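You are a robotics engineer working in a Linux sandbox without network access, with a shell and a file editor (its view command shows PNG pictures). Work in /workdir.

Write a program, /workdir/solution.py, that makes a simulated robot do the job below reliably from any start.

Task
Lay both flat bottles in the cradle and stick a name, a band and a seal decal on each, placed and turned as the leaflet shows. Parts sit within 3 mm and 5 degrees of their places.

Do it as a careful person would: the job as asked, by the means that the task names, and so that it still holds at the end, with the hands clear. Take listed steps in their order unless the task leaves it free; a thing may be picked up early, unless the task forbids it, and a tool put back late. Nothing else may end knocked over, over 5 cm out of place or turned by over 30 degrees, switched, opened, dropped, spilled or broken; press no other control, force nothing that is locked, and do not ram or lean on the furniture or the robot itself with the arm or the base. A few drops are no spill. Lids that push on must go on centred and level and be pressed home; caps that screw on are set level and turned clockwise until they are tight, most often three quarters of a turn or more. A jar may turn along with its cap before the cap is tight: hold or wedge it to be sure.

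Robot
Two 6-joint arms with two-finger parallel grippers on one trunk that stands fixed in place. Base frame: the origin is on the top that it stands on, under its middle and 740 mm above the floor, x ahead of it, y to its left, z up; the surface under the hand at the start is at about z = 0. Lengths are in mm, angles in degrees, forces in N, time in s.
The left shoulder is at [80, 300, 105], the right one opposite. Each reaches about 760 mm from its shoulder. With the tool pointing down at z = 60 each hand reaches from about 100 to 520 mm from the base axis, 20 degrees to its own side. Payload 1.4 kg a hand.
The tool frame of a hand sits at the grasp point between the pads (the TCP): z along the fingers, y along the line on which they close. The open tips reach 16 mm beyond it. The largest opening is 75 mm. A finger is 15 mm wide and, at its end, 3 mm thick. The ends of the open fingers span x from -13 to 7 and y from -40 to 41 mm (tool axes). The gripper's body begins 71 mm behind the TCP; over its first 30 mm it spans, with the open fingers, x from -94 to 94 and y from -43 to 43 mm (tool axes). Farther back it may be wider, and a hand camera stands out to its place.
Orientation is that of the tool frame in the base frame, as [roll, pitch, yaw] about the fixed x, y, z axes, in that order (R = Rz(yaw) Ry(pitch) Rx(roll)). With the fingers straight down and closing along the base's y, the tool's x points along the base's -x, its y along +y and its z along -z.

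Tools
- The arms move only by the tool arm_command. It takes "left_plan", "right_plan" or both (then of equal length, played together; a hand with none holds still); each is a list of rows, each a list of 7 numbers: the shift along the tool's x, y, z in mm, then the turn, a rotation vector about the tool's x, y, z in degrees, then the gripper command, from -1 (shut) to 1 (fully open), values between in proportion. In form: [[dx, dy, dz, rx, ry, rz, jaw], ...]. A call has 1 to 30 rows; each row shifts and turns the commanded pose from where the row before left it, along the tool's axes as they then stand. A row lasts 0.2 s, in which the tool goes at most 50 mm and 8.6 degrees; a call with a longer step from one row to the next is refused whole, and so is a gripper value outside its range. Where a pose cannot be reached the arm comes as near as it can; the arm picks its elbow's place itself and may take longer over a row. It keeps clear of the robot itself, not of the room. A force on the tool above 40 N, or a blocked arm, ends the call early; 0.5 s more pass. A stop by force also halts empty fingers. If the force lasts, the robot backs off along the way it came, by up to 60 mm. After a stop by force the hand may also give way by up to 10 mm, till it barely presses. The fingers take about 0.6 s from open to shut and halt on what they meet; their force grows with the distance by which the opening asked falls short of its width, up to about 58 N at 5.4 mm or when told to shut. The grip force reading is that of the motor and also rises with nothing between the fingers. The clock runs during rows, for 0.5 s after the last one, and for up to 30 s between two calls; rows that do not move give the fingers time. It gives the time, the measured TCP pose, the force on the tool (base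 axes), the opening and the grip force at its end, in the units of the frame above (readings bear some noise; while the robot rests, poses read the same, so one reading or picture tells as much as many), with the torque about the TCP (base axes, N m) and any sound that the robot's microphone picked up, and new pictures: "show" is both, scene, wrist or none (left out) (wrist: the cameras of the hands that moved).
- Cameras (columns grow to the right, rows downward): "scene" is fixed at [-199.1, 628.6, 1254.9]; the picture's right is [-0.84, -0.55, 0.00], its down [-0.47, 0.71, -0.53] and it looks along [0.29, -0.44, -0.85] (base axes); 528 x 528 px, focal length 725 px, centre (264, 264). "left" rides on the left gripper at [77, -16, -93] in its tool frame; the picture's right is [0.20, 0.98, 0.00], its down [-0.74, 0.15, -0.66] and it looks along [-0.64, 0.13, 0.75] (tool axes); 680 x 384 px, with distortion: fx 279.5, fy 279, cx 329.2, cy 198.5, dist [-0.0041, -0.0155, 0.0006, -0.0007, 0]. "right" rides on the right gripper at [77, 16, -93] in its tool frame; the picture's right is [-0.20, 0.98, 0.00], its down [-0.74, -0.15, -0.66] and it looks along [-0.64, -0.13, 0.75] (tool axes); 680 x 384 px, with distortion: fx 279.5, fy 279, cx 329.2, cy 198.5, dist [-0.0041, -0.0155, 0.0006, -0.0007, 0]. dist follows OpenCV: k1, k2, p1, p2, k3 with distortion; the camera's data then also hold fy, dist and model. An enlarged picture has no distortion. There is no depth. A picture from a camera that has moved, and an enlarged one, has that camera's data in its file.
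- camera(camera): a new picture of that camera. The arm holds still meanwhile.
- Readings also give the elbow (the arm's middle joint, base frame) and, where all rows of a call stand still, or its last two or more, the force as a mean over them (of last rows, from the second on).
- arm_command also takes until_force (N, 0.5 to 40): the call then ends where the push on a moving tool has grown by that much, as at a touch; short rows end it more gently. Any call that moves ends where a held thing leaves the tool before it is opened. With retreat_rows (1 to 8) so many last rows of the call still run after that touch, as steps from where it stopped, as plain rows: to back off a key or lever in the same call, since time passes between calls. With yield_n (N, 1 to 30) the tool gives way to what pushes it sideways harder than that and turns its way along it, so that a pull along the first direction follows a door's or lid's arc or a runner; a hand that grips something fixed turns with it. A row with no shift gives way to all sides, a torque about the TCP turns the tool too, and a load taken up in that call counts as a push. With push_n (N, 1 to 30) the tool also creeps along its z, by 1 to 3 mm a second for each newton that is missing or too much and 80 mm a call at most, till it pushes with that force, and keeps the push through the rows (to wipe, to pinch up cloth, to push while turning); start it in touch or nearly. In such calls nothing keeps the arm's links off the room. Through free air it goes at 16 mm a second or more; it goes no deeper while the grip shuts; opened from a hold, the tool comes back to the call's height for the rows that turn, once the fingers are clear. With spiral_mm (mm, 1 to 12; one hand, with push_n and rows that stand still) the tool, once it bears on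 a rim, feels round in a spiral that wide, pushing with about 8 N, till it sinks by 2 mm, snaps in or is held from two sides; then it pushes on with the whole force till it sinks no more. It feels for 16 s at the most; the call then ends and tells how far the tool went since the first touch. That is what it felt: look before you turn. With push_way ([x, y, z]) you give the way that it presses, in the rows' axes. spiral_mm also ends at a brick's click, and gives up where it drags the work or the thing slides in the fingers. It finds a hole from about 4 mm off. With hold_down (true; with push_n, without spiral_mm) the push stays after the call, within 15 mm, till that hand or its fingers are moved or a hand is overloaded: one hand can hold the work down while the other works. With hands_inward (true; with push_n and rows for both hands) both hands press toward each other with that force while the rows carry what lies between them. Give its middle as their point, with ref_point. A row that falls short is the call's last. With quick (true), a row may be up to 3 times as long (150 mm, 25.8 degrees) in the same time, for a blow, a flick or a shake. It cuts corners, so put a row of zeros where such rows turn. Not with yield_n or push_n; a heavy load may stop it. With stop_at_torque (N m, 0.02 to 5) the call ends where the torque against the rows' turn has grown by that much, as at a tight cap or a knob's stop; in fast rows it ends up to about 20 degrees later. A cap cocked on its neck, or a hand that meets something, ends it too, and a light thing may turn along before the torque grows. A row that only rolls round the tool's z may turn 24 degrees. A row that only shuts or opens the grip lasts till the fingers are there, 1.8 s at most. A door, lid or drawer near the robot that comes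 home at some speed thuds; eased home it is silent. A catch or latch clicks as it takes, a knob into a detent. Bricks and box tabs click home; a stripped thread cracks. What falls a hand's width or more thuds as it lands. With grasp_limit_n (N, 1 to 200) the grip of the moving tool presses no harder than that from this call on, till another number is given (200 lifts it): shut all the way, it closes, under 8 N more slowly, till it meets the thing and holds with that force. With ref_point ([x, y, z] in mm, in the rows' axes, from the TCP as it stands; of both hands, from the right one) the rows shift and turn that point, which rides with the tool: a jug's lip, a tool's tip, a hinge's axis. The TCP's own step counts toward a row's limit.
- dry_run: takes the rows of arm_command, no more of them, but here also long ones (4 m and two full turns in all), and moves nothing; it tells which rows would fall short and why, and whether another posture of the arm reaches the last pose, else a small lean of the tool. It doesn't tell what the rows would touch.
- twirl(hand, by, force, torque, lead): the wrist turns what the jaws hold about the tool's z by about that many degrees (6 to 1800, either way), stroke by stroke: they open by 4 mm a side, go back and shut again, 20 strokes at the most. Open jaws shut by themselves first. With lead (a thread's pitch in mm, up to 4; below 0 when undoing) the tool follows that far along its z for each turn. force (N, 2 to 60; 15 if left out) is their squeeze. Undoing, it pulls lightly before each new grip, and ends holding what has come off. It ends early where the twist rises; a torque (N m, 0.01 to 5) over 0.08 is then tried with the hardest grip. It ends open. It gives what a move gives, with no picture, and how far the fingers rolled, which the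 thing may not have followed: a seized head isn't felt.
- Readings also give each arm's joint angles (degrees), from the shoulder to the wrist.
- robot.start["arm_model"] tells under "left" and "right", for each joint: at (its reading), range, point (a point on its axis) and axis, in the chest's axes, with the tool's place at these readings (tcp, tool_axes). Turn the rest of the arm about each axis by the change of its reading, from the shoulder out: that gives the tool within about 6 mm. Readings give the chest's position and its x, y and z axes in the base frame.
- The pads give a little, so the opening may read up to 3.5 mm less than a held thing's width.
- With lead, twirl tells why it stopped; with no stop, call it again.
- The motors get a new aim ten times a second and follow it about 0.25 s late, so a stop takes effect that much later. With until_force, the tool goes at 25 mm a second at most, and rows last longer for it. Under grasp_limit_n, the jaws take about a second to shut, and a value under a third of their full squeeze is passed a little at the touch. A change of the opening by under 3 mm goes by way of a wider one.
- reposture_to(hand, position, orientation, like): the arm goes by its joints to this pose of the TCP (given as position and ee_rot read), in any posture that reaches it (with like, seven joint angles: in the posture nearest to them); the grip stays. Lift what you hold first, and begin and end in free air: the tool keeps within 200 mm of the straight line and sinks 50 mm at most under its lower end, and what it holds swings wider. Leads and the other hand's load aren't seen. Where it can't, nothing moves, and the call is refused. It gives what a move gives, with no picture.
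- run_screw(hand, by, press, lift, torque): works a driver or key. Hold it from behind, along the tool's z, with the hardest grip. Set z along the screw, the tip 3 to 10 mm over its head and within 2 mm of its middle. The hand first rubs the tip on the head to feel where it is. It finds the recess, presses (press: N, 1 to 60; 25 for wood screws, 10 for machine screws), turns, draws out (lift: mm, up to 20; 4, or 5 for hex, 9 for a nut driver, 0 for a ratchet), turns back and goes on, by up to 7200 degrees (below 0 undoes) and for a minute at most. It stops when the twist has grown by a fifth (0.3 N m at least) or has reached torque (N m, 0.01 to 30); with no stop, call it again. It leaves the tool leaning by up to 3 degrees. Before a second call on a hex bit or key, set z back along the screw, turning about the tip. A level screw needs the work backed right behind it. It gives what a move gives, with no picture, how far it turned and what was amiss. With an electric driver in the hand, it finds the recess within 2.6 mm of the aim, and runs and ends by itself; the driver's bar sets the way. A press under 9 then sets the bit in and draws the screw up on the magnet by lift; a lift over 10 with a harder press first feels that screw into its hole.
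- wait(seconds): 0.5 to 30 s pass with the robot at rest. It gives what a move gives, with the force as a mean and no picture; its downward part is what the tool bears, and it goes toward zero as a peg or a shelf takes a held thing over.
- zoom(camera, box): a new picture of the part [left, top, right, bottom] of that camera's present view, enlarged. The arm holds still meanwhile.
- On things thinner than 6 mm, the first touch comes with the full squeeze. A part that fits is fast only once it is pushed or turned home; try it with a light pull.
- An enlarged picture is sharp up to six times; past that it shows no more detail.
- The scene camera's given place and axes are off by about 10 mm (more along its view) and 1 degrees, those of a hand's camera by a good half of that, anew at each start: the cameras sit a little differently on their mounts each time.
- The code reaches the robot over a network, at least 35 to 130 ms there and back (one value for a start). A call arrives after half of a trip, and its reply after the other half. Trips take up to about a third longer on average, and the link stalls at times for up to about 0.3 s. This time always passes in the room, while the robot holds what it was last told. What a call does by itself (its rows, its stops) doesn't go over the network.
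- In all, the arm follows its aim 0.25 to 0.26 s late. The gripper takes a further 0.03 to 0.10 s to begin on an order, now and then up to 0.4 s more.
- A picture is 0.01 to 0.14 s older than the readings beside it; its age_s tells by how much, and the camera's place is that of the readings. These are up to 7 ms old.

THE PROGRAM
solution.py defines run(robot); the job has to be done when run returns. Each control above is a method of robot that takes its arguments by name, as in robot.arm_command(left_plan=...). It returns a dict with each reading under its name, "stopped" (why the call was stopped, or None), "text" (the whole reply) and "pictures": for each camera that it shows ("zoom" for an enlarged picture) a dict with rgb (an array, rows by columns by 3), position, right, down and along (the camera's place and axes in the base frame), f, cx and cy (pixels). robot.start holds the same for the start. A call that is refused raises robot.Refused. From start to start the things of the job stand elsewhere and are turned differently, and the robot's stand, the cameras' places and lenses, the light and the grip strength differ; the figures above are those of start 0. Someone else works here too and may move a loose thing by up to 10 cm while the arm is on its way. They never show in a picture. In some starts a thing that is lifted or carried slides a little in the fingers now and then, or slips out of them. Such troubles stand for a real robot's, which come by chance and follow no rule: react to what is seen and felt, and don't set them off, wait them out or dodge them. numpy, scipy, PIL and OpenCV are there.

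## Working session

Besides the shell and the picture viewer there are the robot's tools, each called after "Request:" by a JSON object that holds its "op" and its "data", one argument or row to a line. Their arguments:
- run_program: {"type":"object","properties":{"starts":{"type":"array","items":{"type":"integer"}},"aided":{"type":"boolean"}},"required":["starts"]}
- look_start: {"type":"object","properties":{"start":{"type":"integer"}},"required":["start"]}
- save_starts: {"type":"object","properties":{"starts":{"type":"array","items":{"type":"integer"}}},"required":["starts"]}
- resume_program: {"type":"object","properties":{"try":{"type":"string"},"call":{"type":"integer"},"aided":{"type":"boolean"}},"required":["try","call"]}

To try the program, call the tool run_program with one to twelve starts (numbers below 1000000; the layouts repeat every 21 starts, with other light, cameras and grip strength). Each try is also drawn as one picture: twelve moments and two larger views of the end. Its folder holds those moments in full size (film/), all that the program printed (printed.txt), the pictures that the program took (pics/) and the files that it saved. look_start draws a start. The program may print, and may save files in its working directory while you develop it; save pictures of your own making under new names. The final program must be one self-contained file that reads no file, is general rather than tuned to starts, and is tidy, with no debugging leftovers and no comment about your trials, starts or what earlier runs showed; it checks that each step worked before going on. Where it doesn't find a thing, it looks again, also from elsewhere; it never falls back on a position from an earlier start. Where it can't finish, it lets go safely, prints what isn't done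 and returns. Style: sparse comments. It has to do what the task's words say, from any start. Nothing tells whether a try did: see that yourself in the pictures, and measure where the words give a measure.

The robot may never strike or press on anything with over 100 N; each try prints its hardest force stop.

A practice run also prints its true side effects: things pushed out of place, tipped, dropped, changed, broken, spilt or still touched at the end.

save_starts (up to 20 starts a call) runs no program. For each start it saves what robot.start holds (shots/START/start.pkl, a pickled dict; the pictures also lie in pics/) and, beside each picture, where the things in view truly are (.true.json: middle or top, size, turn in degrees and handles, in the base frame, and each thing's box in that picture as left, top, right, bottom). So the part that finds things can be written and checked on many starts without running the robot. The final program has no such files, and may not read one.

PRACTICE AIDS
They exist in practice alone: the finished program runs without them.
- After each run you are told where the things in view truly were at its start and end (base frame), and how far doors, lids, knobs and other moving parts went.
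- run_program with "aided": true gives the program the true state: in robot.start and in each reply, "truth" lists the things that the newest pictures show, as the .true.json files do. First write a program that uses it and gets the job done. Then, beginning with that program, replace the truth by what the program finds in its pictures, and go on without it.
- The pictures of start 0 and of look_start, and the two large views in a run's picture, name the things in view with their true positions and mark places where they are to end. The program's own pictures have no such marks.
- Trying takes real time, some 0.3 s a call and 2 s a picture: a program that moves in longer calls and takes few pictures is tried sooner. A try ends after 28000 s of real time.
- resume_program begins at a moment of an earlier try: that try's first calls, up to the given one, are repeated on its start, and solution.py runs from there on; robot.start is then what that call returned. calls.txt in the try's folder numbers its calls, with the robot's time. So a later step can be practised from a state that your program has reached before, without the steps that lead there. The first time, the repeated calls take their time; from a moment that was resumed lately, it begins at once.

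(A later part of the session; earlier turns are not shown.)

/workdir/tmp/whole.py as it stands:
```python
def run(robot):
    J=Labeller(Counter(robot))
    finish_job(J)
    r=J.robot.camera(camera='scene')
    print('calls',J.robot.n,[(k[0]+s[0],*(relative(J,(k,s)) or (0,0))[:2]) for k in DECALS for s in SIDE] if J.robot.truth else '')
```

```bash
cd /workdir && wc -l dev/*.py tmp/whole.py tmp/common.py && cat dev/belief.py
```

```text
    90 dev/arm0.py
   209 dev/belief.py
   125 dev/bottles.py
    46 dev/cam.py
   371 dev/decals.py
   121 dev/devtools.py
   100 dev/edge.py
   139 dev/eyes.py
   292 dev/feeders.py
   109 dev/kin.py
    19 dev/layouts.py
     6 dev/load.py
   198 dev/move.py
   263 dev/plan.py
    72 dev/prints.py
   246 dev/rig1.py
   139 dev/room.py
   124 dev/scout.py
   119 dev/things.py
     5 tmp/whole.py
    62 tmp/common.py
  2855 total


# ---------------------------------------------------------------- where things and hands truly are

Fit = namedtuple("Fit", "x P hits surprise")
MASSES = [(1, (0, 0, 130), 1.3), (2, (-50, 0, 125), 1.0), (3, (-40, 0, 60), 0.45), (4, (0, 0, 0), 0.4),
          (5, (5, 0, 85), 0.7)]


def gravity_torque(hand, q):
    F, s = link_frames(hand, q), SIDE[hand]
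    axes = [-s * F[0][:3, 2], F[1][:3, 1], F[2][:3, 1], F[3][:3, 1], -s * F[4][:3, 0], -s * F[5][:3, 2]]
    torque = np.zeros(6)
    for k, centre, mass in MASSES:
        p = apply(F[k], centre)
        for j in range(k + 1):
            d = p - F[j][:3, 3]
            torque[j] += 0.00981 * mass * (d[0] * axes[j][1] - d[1] * axes[j][0])
    return torque


class Stance:
    """An arm as its motors read it; `lag` is command less reading."""

    def __init__(self, hand, q, lag=np.zeros(6), gap=75.0):
        self.hand, self.q, self.gap = hand, q, gap
        self.load, self.push = gravity_torque(hand, q), np.tanh(lag / 0.2)


class Belief:
    """Kalman filter over the arms' errors, the cameras' mounts and the places of things."""

    def __init__(self, mounts):
        self.mounts, self.at, self.rest, self.known = mounts, {}, {}, set()
        self.x, self.P, self.prior = np.zeros(0), np.zeros((0, 0)), np.zeros(0)
        for h in SIDE:
            self.set((h, "base"), (4, 4, 4, 0.9, 0.9, 0.9))
            self.set((h, "joint"), (1.2, 0.8, 1.0, 1.3, 1.3, 1.3))
            self.set((h, "sag"), (0.01, 0.06, 0.08, 0.3, 0.4, 0.4), (0, 0.06, 0.05, 0.4, 0.4, 0.4))
            self.set((h, "play"), (0.06,) * 6, (-0.14, -0.05, -0.04, -0.06, -0.05, -0.07))
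            self.set((h, "mount"), (4, 4, 11, 0.6, 0.6, 0.6))
            self.set((h, "now"), (0.1,) * 6)

    def set(self, key, sigma, value=0.0):
        if key not in self.at:
            n = len(self.x)
            self.at[key] = np.arange(n, n + len(sigma))
            self.x, self.P, self.prior = (np.pad(a, (0, len(sigma))) for a in (self.x, self.P, self.prior))
        i = self.at[key]
        self.x[i], self.P[i], self.P[:, i] = value, 0, 0
        self.P[i, i], self.prior[i] = np.square(sigma), sigma if key[0] in SIDE else 30
        self.known.add(key)

    def doubt(self, keep):
        """Keeps only this share of what the pictures have told, before they are gone through again."""
        P = np.linalg.inv(keep * np.linalg.inv(self.P) + (1 - keep) * np.diag(self.prior ** -2))
        self.P = (P + P.T) / 2

    def forget(self, key):
        """The states stay in place, unused until the thing is set anew."""
        self.known.discard(key)

    def loosen(self, key, sigma):
        i = self.at[key]
        self.P[i, i] += np.square(sigma)

    def moved(self, hand, degrees):
        """The part of an arm's error that no model covers fades as the arm moves."""
        i, keep = self.at[hand, "now"], math.exp(-degrees / 25) * 0.9
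        self.x[i] *= keep
        self.P[i] *= keep
        self.P[:, i] *= keep
        self.P[i, i] += 0.1 ** 2 * (1 - keep ** 2)

    def base(self, hand, x):
        foot = pose(None, (60, 300 * SIDE[hand], 0))
        return foot @ twist(x[self.at[hand, "base"]]) @ inv(foot)

    def bias(self, st, x):
        part = {k: x[self.at[st.hand, k]] for k in ("joint", "sag", "play", "now")}
        return part["joint"] + part["now"] + part["sag"] * st.load + part["play"] * st.push

    def tool(self, st, x=None):
        x = self.x if x is None else x
        return self.base(st.hand, x) @ forward(st.hand, st.q + self.bias(st, x))

    def joints(self, hand, T, lag=np.zeros(6)):
        """Readings at which the tool is truly at T."""
        q = inverse(hand, inv(self.base(hand, self.x)) @ T)
        return None if q is None else q - self.bias(Stance(hand, q, lag), self.x)

    def mount(self, hand, x=None):
        return self.mounts[hand] @ twist((self.x if x is None else x)[self.at[hand, "mount"]])

    def camera(self, view, x=None):
        return self.tool(view.stance, x) @ self.mount(view.stance.hand, x)

    def thing(self, key, x=None):
        """A lying thing's pose in the room; a held one's pose in the tool's frame."""
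        v = (self.x if x is None else x)[self.at[key]]
        return self.rest[key] @ twist(v) if key[0] == "held" else flat_pose(*v, self.rest.get(key, 0.0))

    def seen_from(self, view, key, x=None):
        x = self.x if x is None else x
        if key[0] in ("fingers", "held"):
            T = inv(self.mount(key[1], x))
            return T @ self.thing(key, x) if key[0] == "held" else T
        return inv(self.camera(view, x)) @ self.thing(key, x)

    def slope(self, view, key):
        """How a thing's pose in the camera's frame changes with the state."""
        parts = [key] if key in self.at else []
        parts += [(view.stance.hand, k) for k in ("mount", "base", "joint", "sag", "play", "now")]
        J, back = np.zeros((6, len(self.x))), inv(self.seen_from(view, key))
        for i in np.concatenate([self.at[k] for k in parts]):
            x = self.x.copy()
            x[i] += 0.01
            D = self.seen_from(view, key, x) @ back
            J[:, i] = np.r_[D[:3, 3], D[2, 1], D[0, 2], D[1, 0]] / 0.01
        return J

    def attach(self, view, key):
        """A thing that was just placed by a picture shares the error of that picture's camera."""
        J, i = self.slope(view, key), self.at[key]
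        weight = np.c_[np.eye(3), np.cross(np.eye(3), self.seen_from(view, key)[:3, 3]).T]
        weight = np.r_[weight, np.c_[np.zeros((3, 3)), 60 * np.eye(3)]]
        own, F = weight @ J[:, i], np.eye(len(self.x))
        J[:, i] = 0
        F[i] -= np.linalg.lstsq(own, weight @ J, rcond=None)[0]
        self.P = F @ self.P @ F.T

    def covered(self, view, Q, x=None):
        """Which points, given in the camera's frame, are hidden by fingers, arms or things."""
        boxes = [(self.seen_from(view, key, x) @ T, half) for key, (T, half) in view.screens]
        balls = placed(inv(self.camera(view, x)), view.balls)
        return (sample(view.mask, view.pixel(Q)) > 0.5) | behind_boxes(Q, boxes) | behind_balls(Q, balls)

    def contours(self, view, solids, x):
        """For each solid, the points of its outline that should be in sight."""
        out = []
        for solid in solids:
            T = self.seen_from(view, solid.key, x)
            p, normal = outline(view, T, solid.corners)
            ok = p[:, 2] > solid.cut
            if solid.key[0] != "fingers" and len(p):
                ok &= ~self.covered(view, apply(T, p), x)
            if solid.key[0] == "bottle" and self.rest[solid.key]:
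                ok &= ~behind_boxes(1.3 * apply(T, p), [(T @ HEEL_STOP[0], HEEL_STOP[1])])
            if ok.any():
                out.append((solid, p[ok], normal[ok], view.pixel(apply(T, p[ok]))))
        return out

    def gradient(self, view, key, p, normal, x, slopes):
        Q = apply(self.seen_from(view, key, x), p)
        g = np.c_[normal, -(normal * Q[:, :2]).sum(1) / Q[:, 2]] * view.f[0] / Q[:, 2:]
        return view.pixel(Q), np.c_[g, np.cross(Q, g)] @ slopes[key]

    def search(self, view, solids, slopes):
        """Tries out the few ways in which the picture is most uncertain; gives the best state and its roughness."""
        parts = self.contours(view, solids, self.x)
        if sum(len(p) for _, p, _, _ in parts) < 12:
            return self.x, 0.0
        J = np.concatenate([np.stack([self.gradient(view, s.key, p, n * 0 + e, self.x, slopes)[1] for e in np.eye(2)], 1)
                            for s, p, n, _ in parts])
        root = np.linalg.cholesky(self.P)
        U, S, Vt = np.linalg.svd(J.reshape(-1, len(self.x)) @ root, full_matrices=False)
        spread = S / math.sqrt(len(J))
        n = min(int((spread > 2).sum()), 4)
        if not n:
            return self.x, 3 * spread[0]
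        step = max(2.5, (np.prod(6.6 * spread[:n]) / 30000) ** (1 / n))
        z = np.stack(np.meshgrid(*[np.arange(-int(3.3 * s / step), int(3.3 * s / step) + 1) * step / s
                                   for s in spread[:n]]), -1).reshape(-1, n)
        z = z[(z ** 2).sum(1) < 11].astype(np.float32)
        modes, score, k = (U[:, :n] * S[:n]).reshape(-1, 2, n).astype(np.float32), -0.4 * (z ** 2).sum(1), 0
        every = len(J) // 160 + 1
        for solid, p, normal, uv in parts:
            at = uv[::every].astype(np.float32) + np.einsum("nij,hj->hni", modes[k:k + len(p):every], z)
            fall = -(sample(colour_slope(view, solid.colour, 0.6 * step), at) * normal[::every]).sum(2)
            score += np.clip(fall / (2 * solid.least), -0.3, 1).sum(1)
            k += len(p)
        return self.x + root @ Vt[:n].T @ z[np.argmax(score)], 1.5 * step + 3 * spread[n]

    def fit(self, view, solids):
        """State and covariance that agree with the picture, and for each thing how many of its edge points did."""
        slopes = {k: self.slope(view, k) for k in {s.key for s in solids}}
        x, reach = self.search(view, solids, slopes)
        grain = max(1.0, view.f[0] / 400)
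        x, reach, info = x.copy(), np.clip(reach, 4 * grain, 14 * grain), np.linalg.inv(self.P)
        while True:
            found, hits = [], {}
            for solid, p, normal, uv in self.contours(view, solids, x):
                offset, steep = find_edges(colour_map(view, solid.colour), uv, normal, reach, solid.least)
                good = steep > 0
                found.append((solid.key, p[good], normal[good], (uv + normal * offset[:, None])[good], len(p)))
            for scale in (reach / 2.5, reach / 4, reach / 5):
                H, pull, hits = info.copy(), info @ (x - self.x), {}
                for key, p, normal, edge, tried in found:
                    uv, J = self.gradient(view, key, p, normal, x, slopes)
                    r = ((uv - edge) * normal).sum(1)
                    w = 1 / (1 + (r / scale) ** 2) ** 1.5 / (2.5 * scale) ** 2
                    H += J.T @ (J * w[:, None])
                    pull += J.T @ (w * r)
                    hits[key] = hits.get(key, 0) + np.array([(np.abs(r) < 1.1 * grain).sum(), tried])
                x -= np.linalg.solve(H, pull)
            if reach <= 2.5 * grain:
                P = np.linalg.inv(H)
                return Fit(x, (P + P.T) / 2, hits, float((x - self.x) @ info @ (x - self.x)))
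            reach = max(2.5 * grain, reach * 0.6)
```

```bash
cd /workdir && cat dev/kin.py && cat tmp/q11.py && cat tmp/whole.py tmp/common.py go.sh mk.sh
```

```text
import copy
import itertools
import math
from collections import namedtuple

import cv2
import numpy as np
from scipy.optimize import least_squares
from scipy.spatial.transform import Rotation

SIDE = {"left": 1, "right": -1}
OTHER = {"left": "right", "right": "left"}
LIMITS = np.array([[-148, 148], [-88, 118], [2, 175], [-88, 88], [2, 178], [-118, 118]], float)
WRIST_TO_TCP = np.array([44.0, 0.0, 166.3])


def rot(axis, deg):
    c, s = math.cos(math.radians(deg)), math.sin(math.radians(deg))
    if axis == "x":
        return np.array([[1, 0, 0], [0, c, -s], [0, s, c]])
    if axis == "y":
        return np.array([[c, 0, s], [0, 1, 0], [-s, 0, c]])
    return np.array([[c, -s, 0], [s, c, 0], [0, 0, 1]])


def pose(R=None, p=(0, 0, 0)):
    T = np.eye(4)
    if R is not None:
        T[:3, :3] = R
    T[:3, 3] = p
    return T


def flat_pose(x, y, yaw, z=0.0):
    return pose(rot("z", yaw), (x, y, z))


def inv(T):
    return pose(T[:3, :3].T, -T[:3, :3].T @ T[:3, 3])


def apply(T, pts):
    return np.asarray(pts, float) @ T[:3, :3].T + T[:3, 3]


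def twist(v):
    """Pose from a shift (mm) and a rotation vector (degrees)."""
    return pose(cv2.Rodrigues(np.radians(np.asarray(v[3:6], float)))[0], v[:3])


def untwist(T):
    return np.r_[T[:3, 3], np.degrees(Rotation.from_matrix(T[:3, :3]).as_rotvec())]


def yaw_of(T):
    return math.degrees(math.atan2(T[1, 0], T[0, 0]))


def wrap(deg):
    return (deg + 180.0) % 360.0 - 180.0


def between(A, B, share):
    """A place part of the way from one place on the table to another."""
    return flat_pose(*(A + (B - A) * share)[:2, 3], yaw_of(A) + share * wrap(yaw_of(B) - yaw_of(A)))


def apart(A, B):
    return float(np.linalg.norm((A - B)[:2, 3])), abs(wrap(yaw_of(A) - yaw_of(B)))


def link_frames(hand, q):
    """Frames after each joint, and the tool frame."""
    s = SIDE[hand]
    T1 = pose(rot("z", -s * q[0]), (60, 300 * s, 105))
    T2 = T1 @ pose(rot("y", q[1]), (20, 0, 0))
    T3 = T2 @ pose(rot("y", q[2]), (0, 0, 264))
    T4 = T3 @ pose(rot("y", q[3]), (-60, 0, 245))
    T5 = T4 @ pose(rot("x", s * (90 - q[4])), (0, 0, 74))
    T6 = T5 @ pose(rot("z", -s * q[5]))
    return [T1, T2, T3, T4, T5, T6, T6 @ pose(None, WRIST_TO_TCP)]


def forward(hand, q):
    return link_frames(hand, q)[-1]


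def inverse(hand, T):
    """Joint angles with the elbow up, or None where the wrist is out of reach."""
    s = SIDE[hand]
    w = T[:3, 3] - T[:3, :3] @ WRIST_TO_TCP - (60, 300 * s, 105)
    az = math.degrees(math.atan2(w[1], w[0]))
    M = rot("z", -az) @ T[:3, :3]
    side = math.degrees(math.asin(np.clip(-M[1, 2], -1, 1)))
    pitch = math.degrees(math.atan2(M[0, 2], M[2, 2]))
    pitch = (pitch + 30) % 360 - 30
    roll = math.degrees(math.atan2(M[1, 0], M[1, 1]))
    r = math.hypot(w[0], w[1]) - 20 - 74 * math.sin(math.radians(pitch))
    z = w[2] - 74 * math.cos(math.radians(pitch))
    a, b, d = 264.0, math.hypot(60, 245), math.hypot(r, z)
    if not abs(a - b) + 1 < d < a + b - 1:
        return None
    q2 = math.degrees(math.atan2(r, z) - math.acos((a * a + d * d - b * b) / (2 * a * d)))
    q3 = math.degrees(math.acos((d * d - a * a - b * b) / (2 * a * b)) + math.atan2(60, 245))
    return np.array([-s * az, q2, q3, pitch - q2 - q3, 90 - s * side, -s * roll])


def joint_room(q):
    return -99.0 if q is None else float(min((q - LIMITS[:, 0]).min(), (LIMITS[:, 1] - q).min()))
import sys; sys.path.insert(0,'tmp')
from q1 import *
import glob,re,os
best={}
for f in sorted(glob.glob('runs/*/*.pkl')):
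    if os.path.basename(f) in ('bottles.pkl','sealright.pkl'):
        s=int(re.search(r'start(\d+)',f).group(1)); best[s]=f
rows=[]
for s,f in best.items():
    try: B=offline(f).belief; C=B.thing(CRADLE)
    except Exception as e: continue
    y0=min((-60,-10,40),key=lambda y:abs(y-C[1,3])); G=flat_pose(165,y0,0)@inv(C); out=''
    for h in SIDE:
        foot=pose(None,(60,300*SIDE[h],0)); v=untwist(inv(foot)@G@B.base(h,B.x)@foot); b=B.x[B.at[h,'joint']].copy()
        yaw=v[5]-SIDE[h]*b[0]
        q0=np.array([0.5 if h=='left' else 11.9,25.4,75,80.5,89.5,0.7 if h=='left' else 11.7])
        T=G@B.tool(Stance(h,q0)); e=tip_error(forward(h,q0),T); e[:3]=T[:3,3]-forward(h,q0)[:3,3]
        rows.append(np.r_[SIDE[h],v[:5],yaw,b[1:],e,B.x[B.at[h,'sag']]]); out+=f' | t{v[:3].round()} r{np.r_[v[3:5],yaw].round(1)} b{b[1:].round(1)} e{e.round()}'
    print(s,out.replace('  ',' '))
R=np.array(rows); np.save('tmp/errs.npy',R); print(R.mean(0)); print(R.std(0))
def run(robot):
    J=Labeller(Counter(robot))
    finish_job(J)
    r=J.robot.camera(camera='scene')
    print('calls',J.robot.n,[(k[0]+s[0],*(relative(J,(k,s)) or (0,0))[:2]) for k in DECALS for s in SIDE] if J.robot.truth else '')
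class Dev(Labeller):
    def spy(self,tag,decal,h):
        v=self.shoot(h,apply(self.tool(h),[TIP+(i,j,k) for i in (-30,30) for j in (-25,25) for k in (-15,30)]))
        t=[x for x in truth(self,decal[0])]; p=self.tool(h)[:3,3]; t=min(t,key=lambda x:np.linalg.norm(np.array(x[1])-p)) if t else None
        keep('spy_'+tag,v.rgb); note('spy',tag,t and (np.array(t[1]).astype(int).tolist(),t[2],t[3]),'gap',self.opening(h),'tip',apply(self.tool(h),TIP).round(1),'F',self.reply[h+'_ft_force'])
def resume(robot,path):
    J=restore(Dev,robot,path)
    for h in SIDE:
        if h not in J.holding: J.cmd[h]=J.q(h); J.resync(h)
    return J
def release(J,decal,P,press,gap=6):
    h,kind=P.hand,decal[0]; F=fold_frame(J.on_bottle(decal),kind)
    if press: J.bear(h,press); J.spy('pressed',decal,h)
    J.grip(h,gap); J.spy('open',decal,h); del J.holding[h]
    T=J.tool(h); z=apply(inv(F)@T,TIP)[2]
    T=shifted(T,*(F[:3,:3]@(-DECALS[kind].flap-4,0,max(0,6-z))))
    J.glide(h,[T],2); J.spy('off',decal,h)
    J.glide(h,[shifted(T,z=25)],5); J.update(J.shoot(h)); J.spy('end',decal,h); J.measure(h,decal,J.on_bottle(decal))
def attach(robot,path):
    J=restore(Dev,robot,path)
    for h in SIDE: J.cmd[h]=J.q(h); J.gap[h]=J.opening(h) if J.opening(h)>1 else 0
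    J.adrift=set(); return J
def tr(J,decal,h):
    r=J.robot.zoom(camera=h,box=[250,150,420,246]); t=truth(J,decal[0]); p=J.tool(h)[:3,3]
    t=min(t,key=lambda x:np.linalg.norm(np.array(x[1])-p)) if t else None
    return t and (np.array(t[1]).astype(int).tolist(),t[2],t[3])
def creep(J,decal,h,d,n,tag=''):
    F=fold_frame(J.on_bottle(decal),decal[0])
    for k in range(n):
        T=shifted(forward(h,J.cmd[h]),*(F[:3,:3]@np.array(d,float))); q=inverse(h,T); J.send(h,[(q+J.cmd[h])/2,q,q,q])
        lag=F[:3,:3].T@tip_error(forward(h,J.q(h)),forward(h,J.cmd[h]))[:3]
        note('creep',tag,'tip',apply(inv(F)@J.tool(h),TIP).round(1),'lag',lag.round(1),(J.cmd[h]-J.q(h)).round(1),'F',(F[:3,:3].T@J.reply[h+'_ft_force']).round(1),tr(J,decal,h))

def side_view(J,h,point,dirs,dist=120,margin=20):
    eye=OTHER[h]; mount=J.belief.mount(eye); rng=np.random.default_rng(2); opts=[]
    space=J.space(eye,other=J.body(h)+(0,0,0,22)); mask=finger_mask(J.lens[eye],mount,J.gap[eye],4)
    for _ in range(9000):
        d0=np.array(dirs[rng.integers(len(dirs))],float); d0/=np.linalg.norm(d0)
        d=d0+rng.normal(0,0.25,3); d/=np.linalg.norm(d); far=rng.uniform(0.9,1.8)
        x=np.cross(-d,(0,0,1)); x/=np.linalg.norm(x); D=np.c_[x,np.cross(-d,x),-d]
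        R=D@rot('z',rng.uniform(0,360))@rot('x',rng.uniform(-28,10))@rot('y',rng.uniform(-35,35))
        C=pose(R,point+d*far*dist); q=inverse(eye,C@inv(mount))
        if joint_room(q)>4:
            uv=J.lens[eye].pixel(apply(inv(C),point+np.array([(i,j,k) for i in (-20,20) for j in (-10,10) for k in (0,20)])))
            if (J.lens[eye].inside(uv,10)&(sample(mask,uv)<0.5)).all(): opts.append((math.degrees(math.acos(d@d0))+20*far,C))
    for c,C in sorted(opts,key=lambda o:o[0]):
        q=J.belief.joints(eye,C@inv(mount))
        if joint_room(q)>3 and space.clearance(q)>margin:
            note('side view',c,C[:3,3]-point); J.travel(eye,q,False); J.update(J.shoot(eye)); return
    note('no side view')
def side(J,tag,decal,h,a=34):
    v=J.shoot(OTHER[h],patch(J.on_bottle(decal)@pose(None,(-6,0,0)),a,12,6)); keep('side_'+tag,v.rgb)
    t=truth(J,decal[0]); p=J.tool(h)[:3,3]; t=min(t,key=lambda x:np.linalg.norm(np.array(x[1])-p)) if t else None
    F=fold_frame(J.on_bottle(decal),decal[0]); f=J.prints[decal].find(v,inv(J.belief.camera(v))@J.on_bottle(decal),held=True,reach=12)
    note('side',tag,t and (np.array(t[1]).astype(int).tolist(),t[2],t[3]),'gap',J.opening(h),'tip',apply(inv(F)@J.tool(h),TIP).round(1),'seen',round(f[0],2),f[1],round(f[2],1))
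def step(J,decal,h,d,n,tag='',pic=True):
    F=fold_frame(J.on_bottle(decal),decal[0])
    for k in range(n):
        T=shifted(forward(h,J.cmd[h]),*(F[:3,:3]@np.array(d,float))); q=inverse(h,T); J.send(h,[(q+J.cmd[h])/2,q,q,q])
        if pic: side(J,'%s%d'%(tag,k),decal,h); note('      F',(F[:3,:3].T@J.reply[h+'_ft_force']).round(1))
def variant():
    n=int(open('/workdir/tmp/variant').read()); open('/workdir/tmp/variant','w').write(str(n+1)); note('VARIANT',n); return n
cd /workdir; sed 's/^def run(/def run0(/' tmp/exp0.py | cat tmp/common.py - > tmp/exp.py
cat >> tmp/exp.py <<'F'
def run(robot):
    import traceback
    try: run0(robot)
    except Exception as e:
        print('EXC',repr(e)[:200],[(f.name,f.lineno) for f in traceback.extract_tb(e.__traceback__)][-4:])
F
sh mk.sh; python -c "import solution"
cd /workdir; for f in kin room cam edge things prints belief move eyes plan scout bottles feeders decals $EXTRA devtools; do cat dev/$f.py; done > solution.py; cat tmp/exp.py >> solution.py; python -m pyflakes solution.py 2>/dev/null | head
```

```bash
cd /workdir && cat dev/move.py dev/eyes.py dev/scout.py
```

```text
# ---------------------------------------------------------------- moving the arms

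TIP = np.array([-1.0, 0.0, 16.0])
DROOP = np.array([0.0, -0.06, -0.1, -0.02, 0.0, 0.0])
STIFFNESS = np.array([80.0, 80.0, 80.0, 10.0, 10.0, 10.0])  # N m per radian
JOINT_SETS = [list(c) for n in (1, 2, 3, 4, 6) for c in itertools.combinations(range(6), n)]


class Trouble(Exception):
    pass


def read_pose(reply, hand):
    R = Rotation.from_euler("xyz", reply[hand + "_ee_rot"], degrees=True).as_matrix()
    return pose(R, reply[hand + "_position"])


def read_joints(reply, hand):
    q = np.delete(np.array(reply[hand + "_joint angles"], float), 2)
    solved = inverse(hand, read_pose(reply, hand))
    return q if solved is None or np.abs(solved - q).max() > 0.5 else (q + solved) / 2


def slack(hand, q):
    """How far each joint trails its command."""
    return (0.23, 0.21, 0.2, 0.55, 0.48, 0.34) + (0, 0.066, 0.06, 0, 0, 0) * np.abs(gravity_torque(hand, q))


def tip_error(now, goal):
    turn = untwist(pose(goal[:3, :3] @ now[:3, :3].T))[3:]
    return np.r_[apply(goal, TIP) - apply(now, TIP), turn]


def bearing(hand, q, force):
    """The command under which the fingertips push with a force where they stand."""
    J = np.array([tip_error(forward(hand, q), forward(hand, q + e * 0.01))[:3] * 100 for e in np.eye(6)])
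    give = np.degrees(np.degrees(J @ force / 1000) / STIFFNESS)
    return np.clip(q + give + np.tanh(give / 0.3) * slack(hand, q), LIMITS[:, 0] + 0.3, LIMITS[:, 1] - 0.3)


def shifted(T, x=0.0, y=0.0, z=0.0):
    return pose(None, (x, y, z)) @ T


class Arms:
    """Keeps track of both arms' commands and brings the tools to true poses."""

    def __init__(self, robot):
        self.robot, self.reply = robot, robot.start
        self.cmd = {h: self.q(h) for h in SIDE}
        self.gap = {h: self.opening(h) for h in SIDE}
        self.adrift = set(SIDE)
        self.lens = {h: View(robot.start["pictures"][h]) for h in SIDE}
        self.belief = Belief({h: inv(read_pose(self.reply, h)) @ self.lens[h].told for h in SIDE})

    def q(self, h):
        return read_joints(self.reply, h)

    def opening(self, h):
        return self.reply[h + "_finger_gap"]

    def stance(self, h):
        return Stance(h, self.q(h), self.cmd[h] - self.q(h), self.opening(h))

    def tool(self, h):
        return self.belief.tool(self.stance(h))

    def rows(self, h, start, plan, gaps):
        """Rows as the robot rounds them, and the command that they truly lead to."""
        aim, rows = forward(h, start), []
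        for q, gap in zip(plan, gaps):
            v = untwist(inv(aim) @ forward(h, q))
            v = np.r_[v[:3].round(1), v[3:].round(2)]
            aim = aim @ twist(v)
            rows.append([*map(float, v), float(min(1.0, gap / 37.5 - 1))])
        end = inverse(h, aim)
        return rows, plan[-1] if end is None or np.abs(end - plan[-1]).max() > 0.5 else end

    def divided(self, h, a, b, mm):
        """Joint commands from a to b, in steps that fit into a row."""
        for n in itertools.count(int(np.abs(b - a).max() / 8) + 1):
            qs = [a + (b - a) * k / n for k in range(1, n + 1)]
            steps = np.array(self.rows(h, a, qs, [0] * n)[0])
            if np.linalg.norm(steps[:, :3], axis=1).max() < mm and np.linalg.norm(steps[:, 3:6], axis=1).max() < 8.2:
                return qs

    def send(self, h, way, gaps=None, mm=35.0, **options):
        """Plays joint commands, at least one row for each; tells whether the arm went through with them."""
        legs = zip([self.cmd[h], *way], way, [self.gap[h]] * len(way) if gaps is None else gaps)
        plan, gaps = zip(*[(q, gap) for a, b, gap in legs for q in self.divided(h, a, b, mm)])
        before, done = self.q(h), True
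        for k in range(0, len(plan), 30):
            rows, self.cmd[h] = self.rows(h, self.cmd[h], plan[k:k + 30], gaps[k:k + 30])
            self.reply = self.robot.arm_command(**{h + "_plan": rows}, **options)
            self.gap[h] = gaps[k + len(rows) - 1]
            if self.reply["stopped"] or "out of reach" in self.reply["text"]:
                note("stopped:", self.reply["stopped"] or self.reply["text"].split("out of reach")[-1][40:150].replace("\n", " "))
                self.cmd[h], done = self.q(h), False
                self.adrift.add(h)
                break
        self.belief.moved(h, np.abs(self.q(h) - before).max())
        return done

    def grip(self, h, gap, **options):
        self.send(h, [self.cmd[h]], [gap], **options)

    def resync(self, h):
        """Rows are relative, so stops and rounding lead the command astray; this sets it anew as an absolute pose."""
        T = forward(h, self.cmd[h])
        position, angles = T[:3, 3].round(), Rotation.from_matrix(T[:3, :3]).as_euler("xyz", degrees=True).round(1)
        q = inverse(h, pose(Rotation.from_euler("xyz", angles, degrees=True).as_matrix(), position))
        if q is None:
            return
        try:
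            self.reply = self.robot.reposture_to(hand=h, position=position.tolist(), orientation=angles.tolist(),
                                                 like=np.insert(q, 2, 0).tolist())
            self.cmd[h] = q
            self.adrift.discard(h)
        except self.robot.Refused:
            pass

    def follow(self, h, way, mm=35.0):
        """Goes along a path that is straight in the joints."""
        done = self.send(h, way[1:] + way[-1:], mm=mm)
        if done and h in self.adrift:
            self.resync(h)
        return done

    def glide(self, h, targets, mm=5.0, gaps=None, **options):
        """Goes in straight lines through true poses, each joint led by its slack. Gaps: one for each pose."""
        A, at, cmd, plan = self.tool(h), self.q(h), self.cmd[h], []
        for T in targets:
            v = untwist(inv(A) @ T)
            n = 1 if gaps else int(max(np.linalg.norm(v[:3]) / mm, np.linalg.norm(v[3:]) / 4)) + 1
            for k in range(1, n + 1):
                q = self.belief.joints(h, A @ twist(v * k / n), cmd - at)
                if joint_room(q) < 0.3 or np.abs(q - at).max() > 25:
                    raise Trouble("a pose is out of reach")
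                moving = np.abs(q - at) > 0.15
                cmd = np.where(moving, q + np.sign(q - at) * slack(h, q) + DROOP, cmd)
                at = np.where(moving, q, at)
                plan.append(np.clip(cmd, LIMITS[:, 0] + 0.3, LIMITS[:, 1] - 0.3))
            A = T
        if gaps:
            return self.send(h, plan + plan[-1:], [self.gap[h], *gaps], **options)
        return self.send(h, plan + plan[-1:], **options)

    def settle(self, h, T, tol=0.9, tries=8, care=(1, 1, 1)):
        """Nudges as few joints as will do, since each one moves in small jerks. Gives the tip's distance.

        Care: how much a miss counts along each of the tool's axes."""
        weight = np.diag([1, 1, 1, 0.55, 0.55, 0.55])
        weight[:3, :3] = np.diag(care) @ T[:3, :3].T
        for left in range(tries, -1, -1):
            miss = weight @ tip_error(self.tool(h), T)
            off = np.linalg.norm(miss[:3])
            note("    try", miss.round(1))
            if not left or off > 15 or (off < tol and np.linalg.norm(miss[3:]) < 0.85 / min(care)):
                note("  settle", tries - left, miss.round(1))
                return off
            q, best = self.q(h), (np.inf, None)
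            J = np.array([weight @ tip_error(forward(h, q), forward(h, q + e * 0.01)) * 100 for e in np.eye(6)]).T
            for joints in JOINT_SETS:
                A, step = J[:, joints], np.zeros(6)
                step[joints] = np.linalg.solve(A.T @ A + 0.05 * np.eye(len(joints)), A.T @ miss)
                cost = np.sum((J @ step - miss) ** 2) + 0.13 ** 2 * np.sum(A ** 2)
                if cost < best[0] and np.abs(step[joints]).min() > 0.12 and joint_room(q + step) > 1.1:
                    best = cost, step
            if best[1] is None:
                return off
            step, lag, play = best[1], self.cmd[h] - q - DROOP, slack(h, q)
            lead = np.maximum(play, np.sign(step) * lag - 0.5 * np.abs(step)) * np.sign(step)
            cmd = q + DROOP + np.where(step != 0, step + lead, np.clip(lag, -0.6 * play, 0.6 * play))
            if not self.send(h, [cmd, cmd]):
                return off

    def bear(self, h, newtons):
        """Presses the fingertips down. Gives the force felt."""
        q = self.q(h)
        give = bearing(h, q, (0, 0, -newtons)) - q
        n = int(np.abs(give).max() / 2) + 3
        self.send(h, [q + give * min(k / n, 1) for k in range(1, n + 4)])
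        note("  bear", self.reply[h + "_ft_force"], tip_error(forward(h, q), forward(h, self.q(h))).round(1))
        return self.reply[h + "_ft_force"][2]

    def ease(self, h):
        q, give = self.q(h), self.cmd[h] - self.q(h)
        n = int(np.abs(give).max() / 2) + 3
        self.send(h, [q + give * k / n for k in range(n - 1, -1, -1)])
        if h in self.adrift:
            self.resync(h)

    def reach(self, h, T, mm=5.0, tol=0.9, tries=8):
        if not self.glide(h, [T], mm):
            raise Trouble("the %s arm was stopped" % h)
        return self.settle(h, T, tol, tries)


# ---------------------------------------------------------------- looking

class Eyes(Arms):
    """Finds the things and keeps the belief up to date."""

    def __init__(self, robot):
        super().__init__(robot)
        self.slots = {(kind, side): (side, flat_pose(*d.on_feeder, 0, LINER_Z + 0.3))
                      for kind, d in DECALS.items() for side in SIDE}
        self.holding, self.leaflet, self.rng = {}, None, np.random.default_rng(0)

    def things(self, h=None):
        return [k for k in THINGS + [("held", h)] if k in self.belief.known]

    def solids(self, key):
        if key == CRADLE:
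            return cradle_solids([side for side in SIDE if not self.belief.rest.get(("bottle", side))])
        if key[0] == "feeder":
            return feeder_solids(key, self.stock(key[1]))
        return [Solid(key, BOTTLE, "red", 18, 16 if key[0] == "bottle" and self.belief.rest[key] else -1)]

    def stock(self, side):
        return [(kind, T) for (kind, _), (feeder, T) in self.slots.items() if feeder == side]

    def seat(self, side):
        return self.belief.thing(CRADLE) @ pose(None, (SEAT_X, SIDE[side] * BED_Y, SEAT_Z))

    def body(self, h):
        return arm_balls(h, self.q(h), hand_balls(h, self.opening(h)))

    def shoot(self, h, points=None):
        """A picture from a hand's camera; an enlarged one of the points, if there are any."""
        if points is None:
            picture = self.robot.camera(camera=h)["pictures"][h]
        else:
            lens = self.lens[h]
            uv = lens.pixel(apply(inv(self.tool(h) @ self.belief.mount(h)), points))
            size = lens.size * np.clip((np.ptp(uv, axis=0) / lens.size).max(), 0.25, 0.9)
            corner = np.clip((uv.min(0) + uv.max(0) - size) / 2, 0, lens.size - size)
            picture = self.robot.zoom(camera=h, box=[int(v) for v in (*corner, *(corner + size))])["pictures"]["zoom"]
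        view = View(picture, self.stance(h))
        view.balls = np.r_[MAST, self.body(OTHER[h]), self.body(h)[:12]]
        return self.prepare(view)

    def prepare(self, view):
        h = view.stance.hand
        view.mask = finger_mask(view, self.belief.mount(h), view.stance.gap)
        view.screens = [(key, b) for key in self.things(h) for b in screens_of(key)]
        return view

    def accept(self, fit):
        self.belief.x, self.belief.P = fit.x, fit.P

    def find_fingers(self, views):
        """The camera's place on the hand, from the fingers' outline against the brighter backgrounds."""
        h, view = views[0].stance.hand, copy.copy(views[0])
        grey = np.sort([v.rgb.mean(2) for v in views], 0)[-2].astype(np.float32)
        view.maps = {"dark": -cv2.GaussianBlur(np.minimum(grey, np.median(grey[:190])), (0, 0), 0.6)}
        fit = self.belief.fit(view, finger_solids(h, view.stance.gap))
        good, tried = fit.hits.get(("fingers", h), (0, 1))
        note("fingers", h, good, tried, fit.x[self.belief.at[h, "mount"]])
        if good > 0.7 * tried:
            self.accept(fit)
        return good > 0.7 * tried

    def update(self, view, keys=None):
        """Fits the known things to a picture. Gives those that were confirmed and those that were missed."""
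        keys, missed = self.things(view.stance.hand) if keys is None else keys, set()
        for key in keys:
            self.belief.loosen(key, 0.04)
        while keys:
            fit = self.belief.fit(view, [s for key in keys for s in self.solids(key)])
            share = {key: good / tried for key, (good, tried) in fit.hits.items() if tried >= 12}
            note("  fit", {k: v.tolist() for k, v in fit.hits.items()}, round(fit.surprise, 1))
            if not share:
                break
            worst = min(share, key=share.get)
            if share[worst] > 0.3 and fit.surprise < 45:
                if sum(good for good, _ in fit.hits.values()) < 25:
                    break
                self.accept(fit)
                return {key for key, (good, tried) in fit.hits.items() if good >= max(25, tried / 2)}, missed
            keys = [key for key in share if key != worst]
            missed.add(worst)
        return set(), missed

    def region(self, key):
        x, y = PLAN[..., 0], PLAN[..., 1]
        region = (x > 40) & (x < 460)
        if key != CRADLE:
            middle = self.belief.thing(CRADLE)[1, 3] if CRADLE in self.belief.known else 0.0
            region &= SIDE[key[1]] * (y - middle) > 20
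        for other in self.things():
            if other != key and other[0] == key[0]:
                region &= np.linalg.norm(PLAN - self.belief.thing(other)[:2, 3], axis=2) > 70
        return region

    def guesses(self, view, key):
        """Places (x, y, yaw, level) where a thing may be, going by the colours in a picture."""
        z, parts = pattern(key[0], self.stock(key[-1]))
        plan = plan_view(view, self.belief.camera(view), z)
        yaws = range(-180, 180, 5) if key[0] == "feeder" and len(parts) > 2 else range(-90, 90, 5)
        score, (x, y, yaw) = best_match([plan], parts, yaws, self.region(key))
        places = [(x, y, yaw, 0.0)] if score > 0.55 else []
        if key[0] == "bottle" and places:
            places.append((*((x, y) - 26 * rot("z", yaw)[:2, 0]), wrap(yaw + 180), 0.0))
        if key[0] == "bottle" and CRADLE in self.belief.known:
            seat = self.seat(key[1])
            places.append((*seat[:2, 3], yaw_of(seat), SEAT_Z))
        return places

    def detect(self, view, key):
        """Looks for a thing anywhere in the picture, and takes it into the belief if its edges bear that out."""
        before, best = self.belief, (0.55, self.belief)
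        view.screens = [s for s in view.screens if s[0] != key]
        for *place, level in self.guesses(view, key):
            self.belief = copy.deepcopy(before)
            self.belief.set(key, (3.5, 3.5, 2.5), place)
            self.belief.rest[key] = level
            if not level:
                self.belief.attach(view, key)
            fit = self.belief.fit(view, self.solids(key))
            good, tried = fit.hits.get(key, (0, 1))
            share = good / tried - 0.06 * (key[0] == "bottle" and abs(place[2]) > 90)
            note("  detect", key, np.array(place), level, good, tried, fit.x[self.belief.at[key]])
            if good >= 40 and share > best[0]:
                self.accept(fit)
                best = share, self.belief
        self.belief = best[1]
        self.prepare(view)

    def find_leaflet(self, views):
        z, parts = pattern("leaflet")
        plans = [plan_view(v, self.belief.camera(v), z) for v in views]
        score, place = best_match(plans, parts, range(-30, 31, 3), PLAN[..., 0] > 300)
        note("leaflet", round(score, 2), place)
        self.leaflet = flat_pose(*place) if score > 0.4 else None


# ---------------------------------------------------------------- going about and looking round

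def area(x, y, a=130, b=130):
    return patch(flat_pose(x, y, 0), a, b)


class Scout(Planner):
    """Moves the arms through the room, one at a time, and finds the things."""

    def travel(self, h, goal, alone=True):
        if alone:
            self.park(OTHER[h])
        if h in self.adrift:
            self.cmd[h] = self.q(h)
        for margin in (22.0, 12.0):
            way = self.space(h).path(self.cmd[h], goal, margin)
            if way is not None:
                if not self.follow(h, way):
                    raise Trouble("the %s arm was stopped on its way" % h)
                return
        raise Trouble("there is no free way for the %s arm" % h)

    def travel_to(self, h, T, alone=True):
        q = self.belief.joints(h, T)
        if joint_room(q) < 0.5:
            raise Trouble("a pose is out of reach")
        self.travel(h, q, alone)
        self.resync(h)

    def park(self, h):
        if np.abs(self.q(h) - PARK).max() > 5:
            self.travel(h, PARK, False)

    def look_at(self, points, dist, hands=SIDE, steep=50, away=()):
        options = [self.viewpoint(h, points, dist, steep, away) for h in hands]
        _, h, q = min(options, key=lambda o: o[0] + 15 * (np.abs(self.q(o[1]) - PARK).max() < 5))
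        if q is None:
            raise Trouble("there is no place to look from")
        self.travel(h, q)
        return self.shoot(h)

    def scan(self, view, keys=THINGS):
        self.update(self.prepare(view))
        for key in keys:
            if key not in self.belief.known:
                self.detect(view, key)

    def replay(self, views):
        for view in views:
            self.belief.moved(view.stance.hand, 90)
            self.scan(view)

    def survey(self):
        for h in SIDE:
            self.follow(h, [self.cmd[h], np.array([self.cmd[h][0], -12, 93, 83, 90, 0])])
            self.park(h)
        views = {}
        for h, s in SIDE.items():
            areas = [area(160, 470 * s, 110, 70), area(280, 380 * s), area(250, 200 * s), area(230, 30 * s, 150)]
            views[h] = [self.look_at(points, 330, [h]) for points in areas]
            while not self.find_fingers(views[h]):
                if len(views[h]) > 7:
                    raise Trouble("the %s fingers can't be made out" % h)
                views[h].append(self.look_at(area(280, self.rng.uniform(100, 450) * s, 60, 60), 260, [h]))
            self.replay(views[h][::-1])
        self.find_leaflet(views["left"] + views["right"])
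        for key in THINGS:
            if key not in self.belief.known:
                self.search(key)
        for h in ("right", "left"):
            places = []
            for _ in range(2):
                views[h].append(self.look_at(self.extent(CRADLE), 230, [h], away=places))
                self.update(views[h][-1])
                places.append(views[h][-1].told[:3, 3])
        self.belief.doubt(0.08)
        for h in ("right", "left"):
            self.find_fingers(views[h])
            self.replay(views[h])

    def search(self, key, near=None):
        self.belief.forget(key)
        s = SIDE.get(key[-1], 0)
        areas = [area(270, 350 * s), area(160, 470 * s, 110, 90), area(240, 180 * s), area(340, 480 * s), area(200, 40 * s)]
        places = []
        for points in ([] if near is None else [area(*near)]) + areas * 2:
            view = self.look_at(points, 330, away=places)
            self.scan(view, [key])
            if key in self.belief.known:
                return view
            places.append(view.told[:3, 3])
        raise Trouble("the %s can't be found" % " ".join(key[::-1]))

    def locate(self, key, hands=SIDE, away=()):
        """Takes a close look at a thing, and looks for it anew if it isn't where it was."""
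        for _ in range(3):
            if key not in self.belief.known:
                self.search(key)
            view = self.look_at(self.extent(key), 200, hands, 40, away)
            if self.confirm(view, key):
                return view
            away = [*away, view.told[:3, 3]]
            if key not in self.belief.known:
                self.search(key, self.belief.thing(key)[:2, 3])
        raise Trouble("the %s can't be made out" % " ".join(key[::-1]))

    def confirm(self, view, key):
        found, missed = self.update(view)
        if key in missed and key != CRADLE:
            self.belief.forget(key)
            self.detect(view, key)
        return key in found

    def expect(self, h, key):
        """A look on the way to a thing. A thing that has moved ends the step; a poor view of it doesn't."""
        view, before = self.shoot(h), self.belief.thing(key)
        if key in self.update(view)[1]:
            self.detect(view, key)
            if np.any(np.array(apart(before, self.belief.thing(key))) > 5):
                raise Trouble("the %s has moved" % key[0])
            return False
        return True
```

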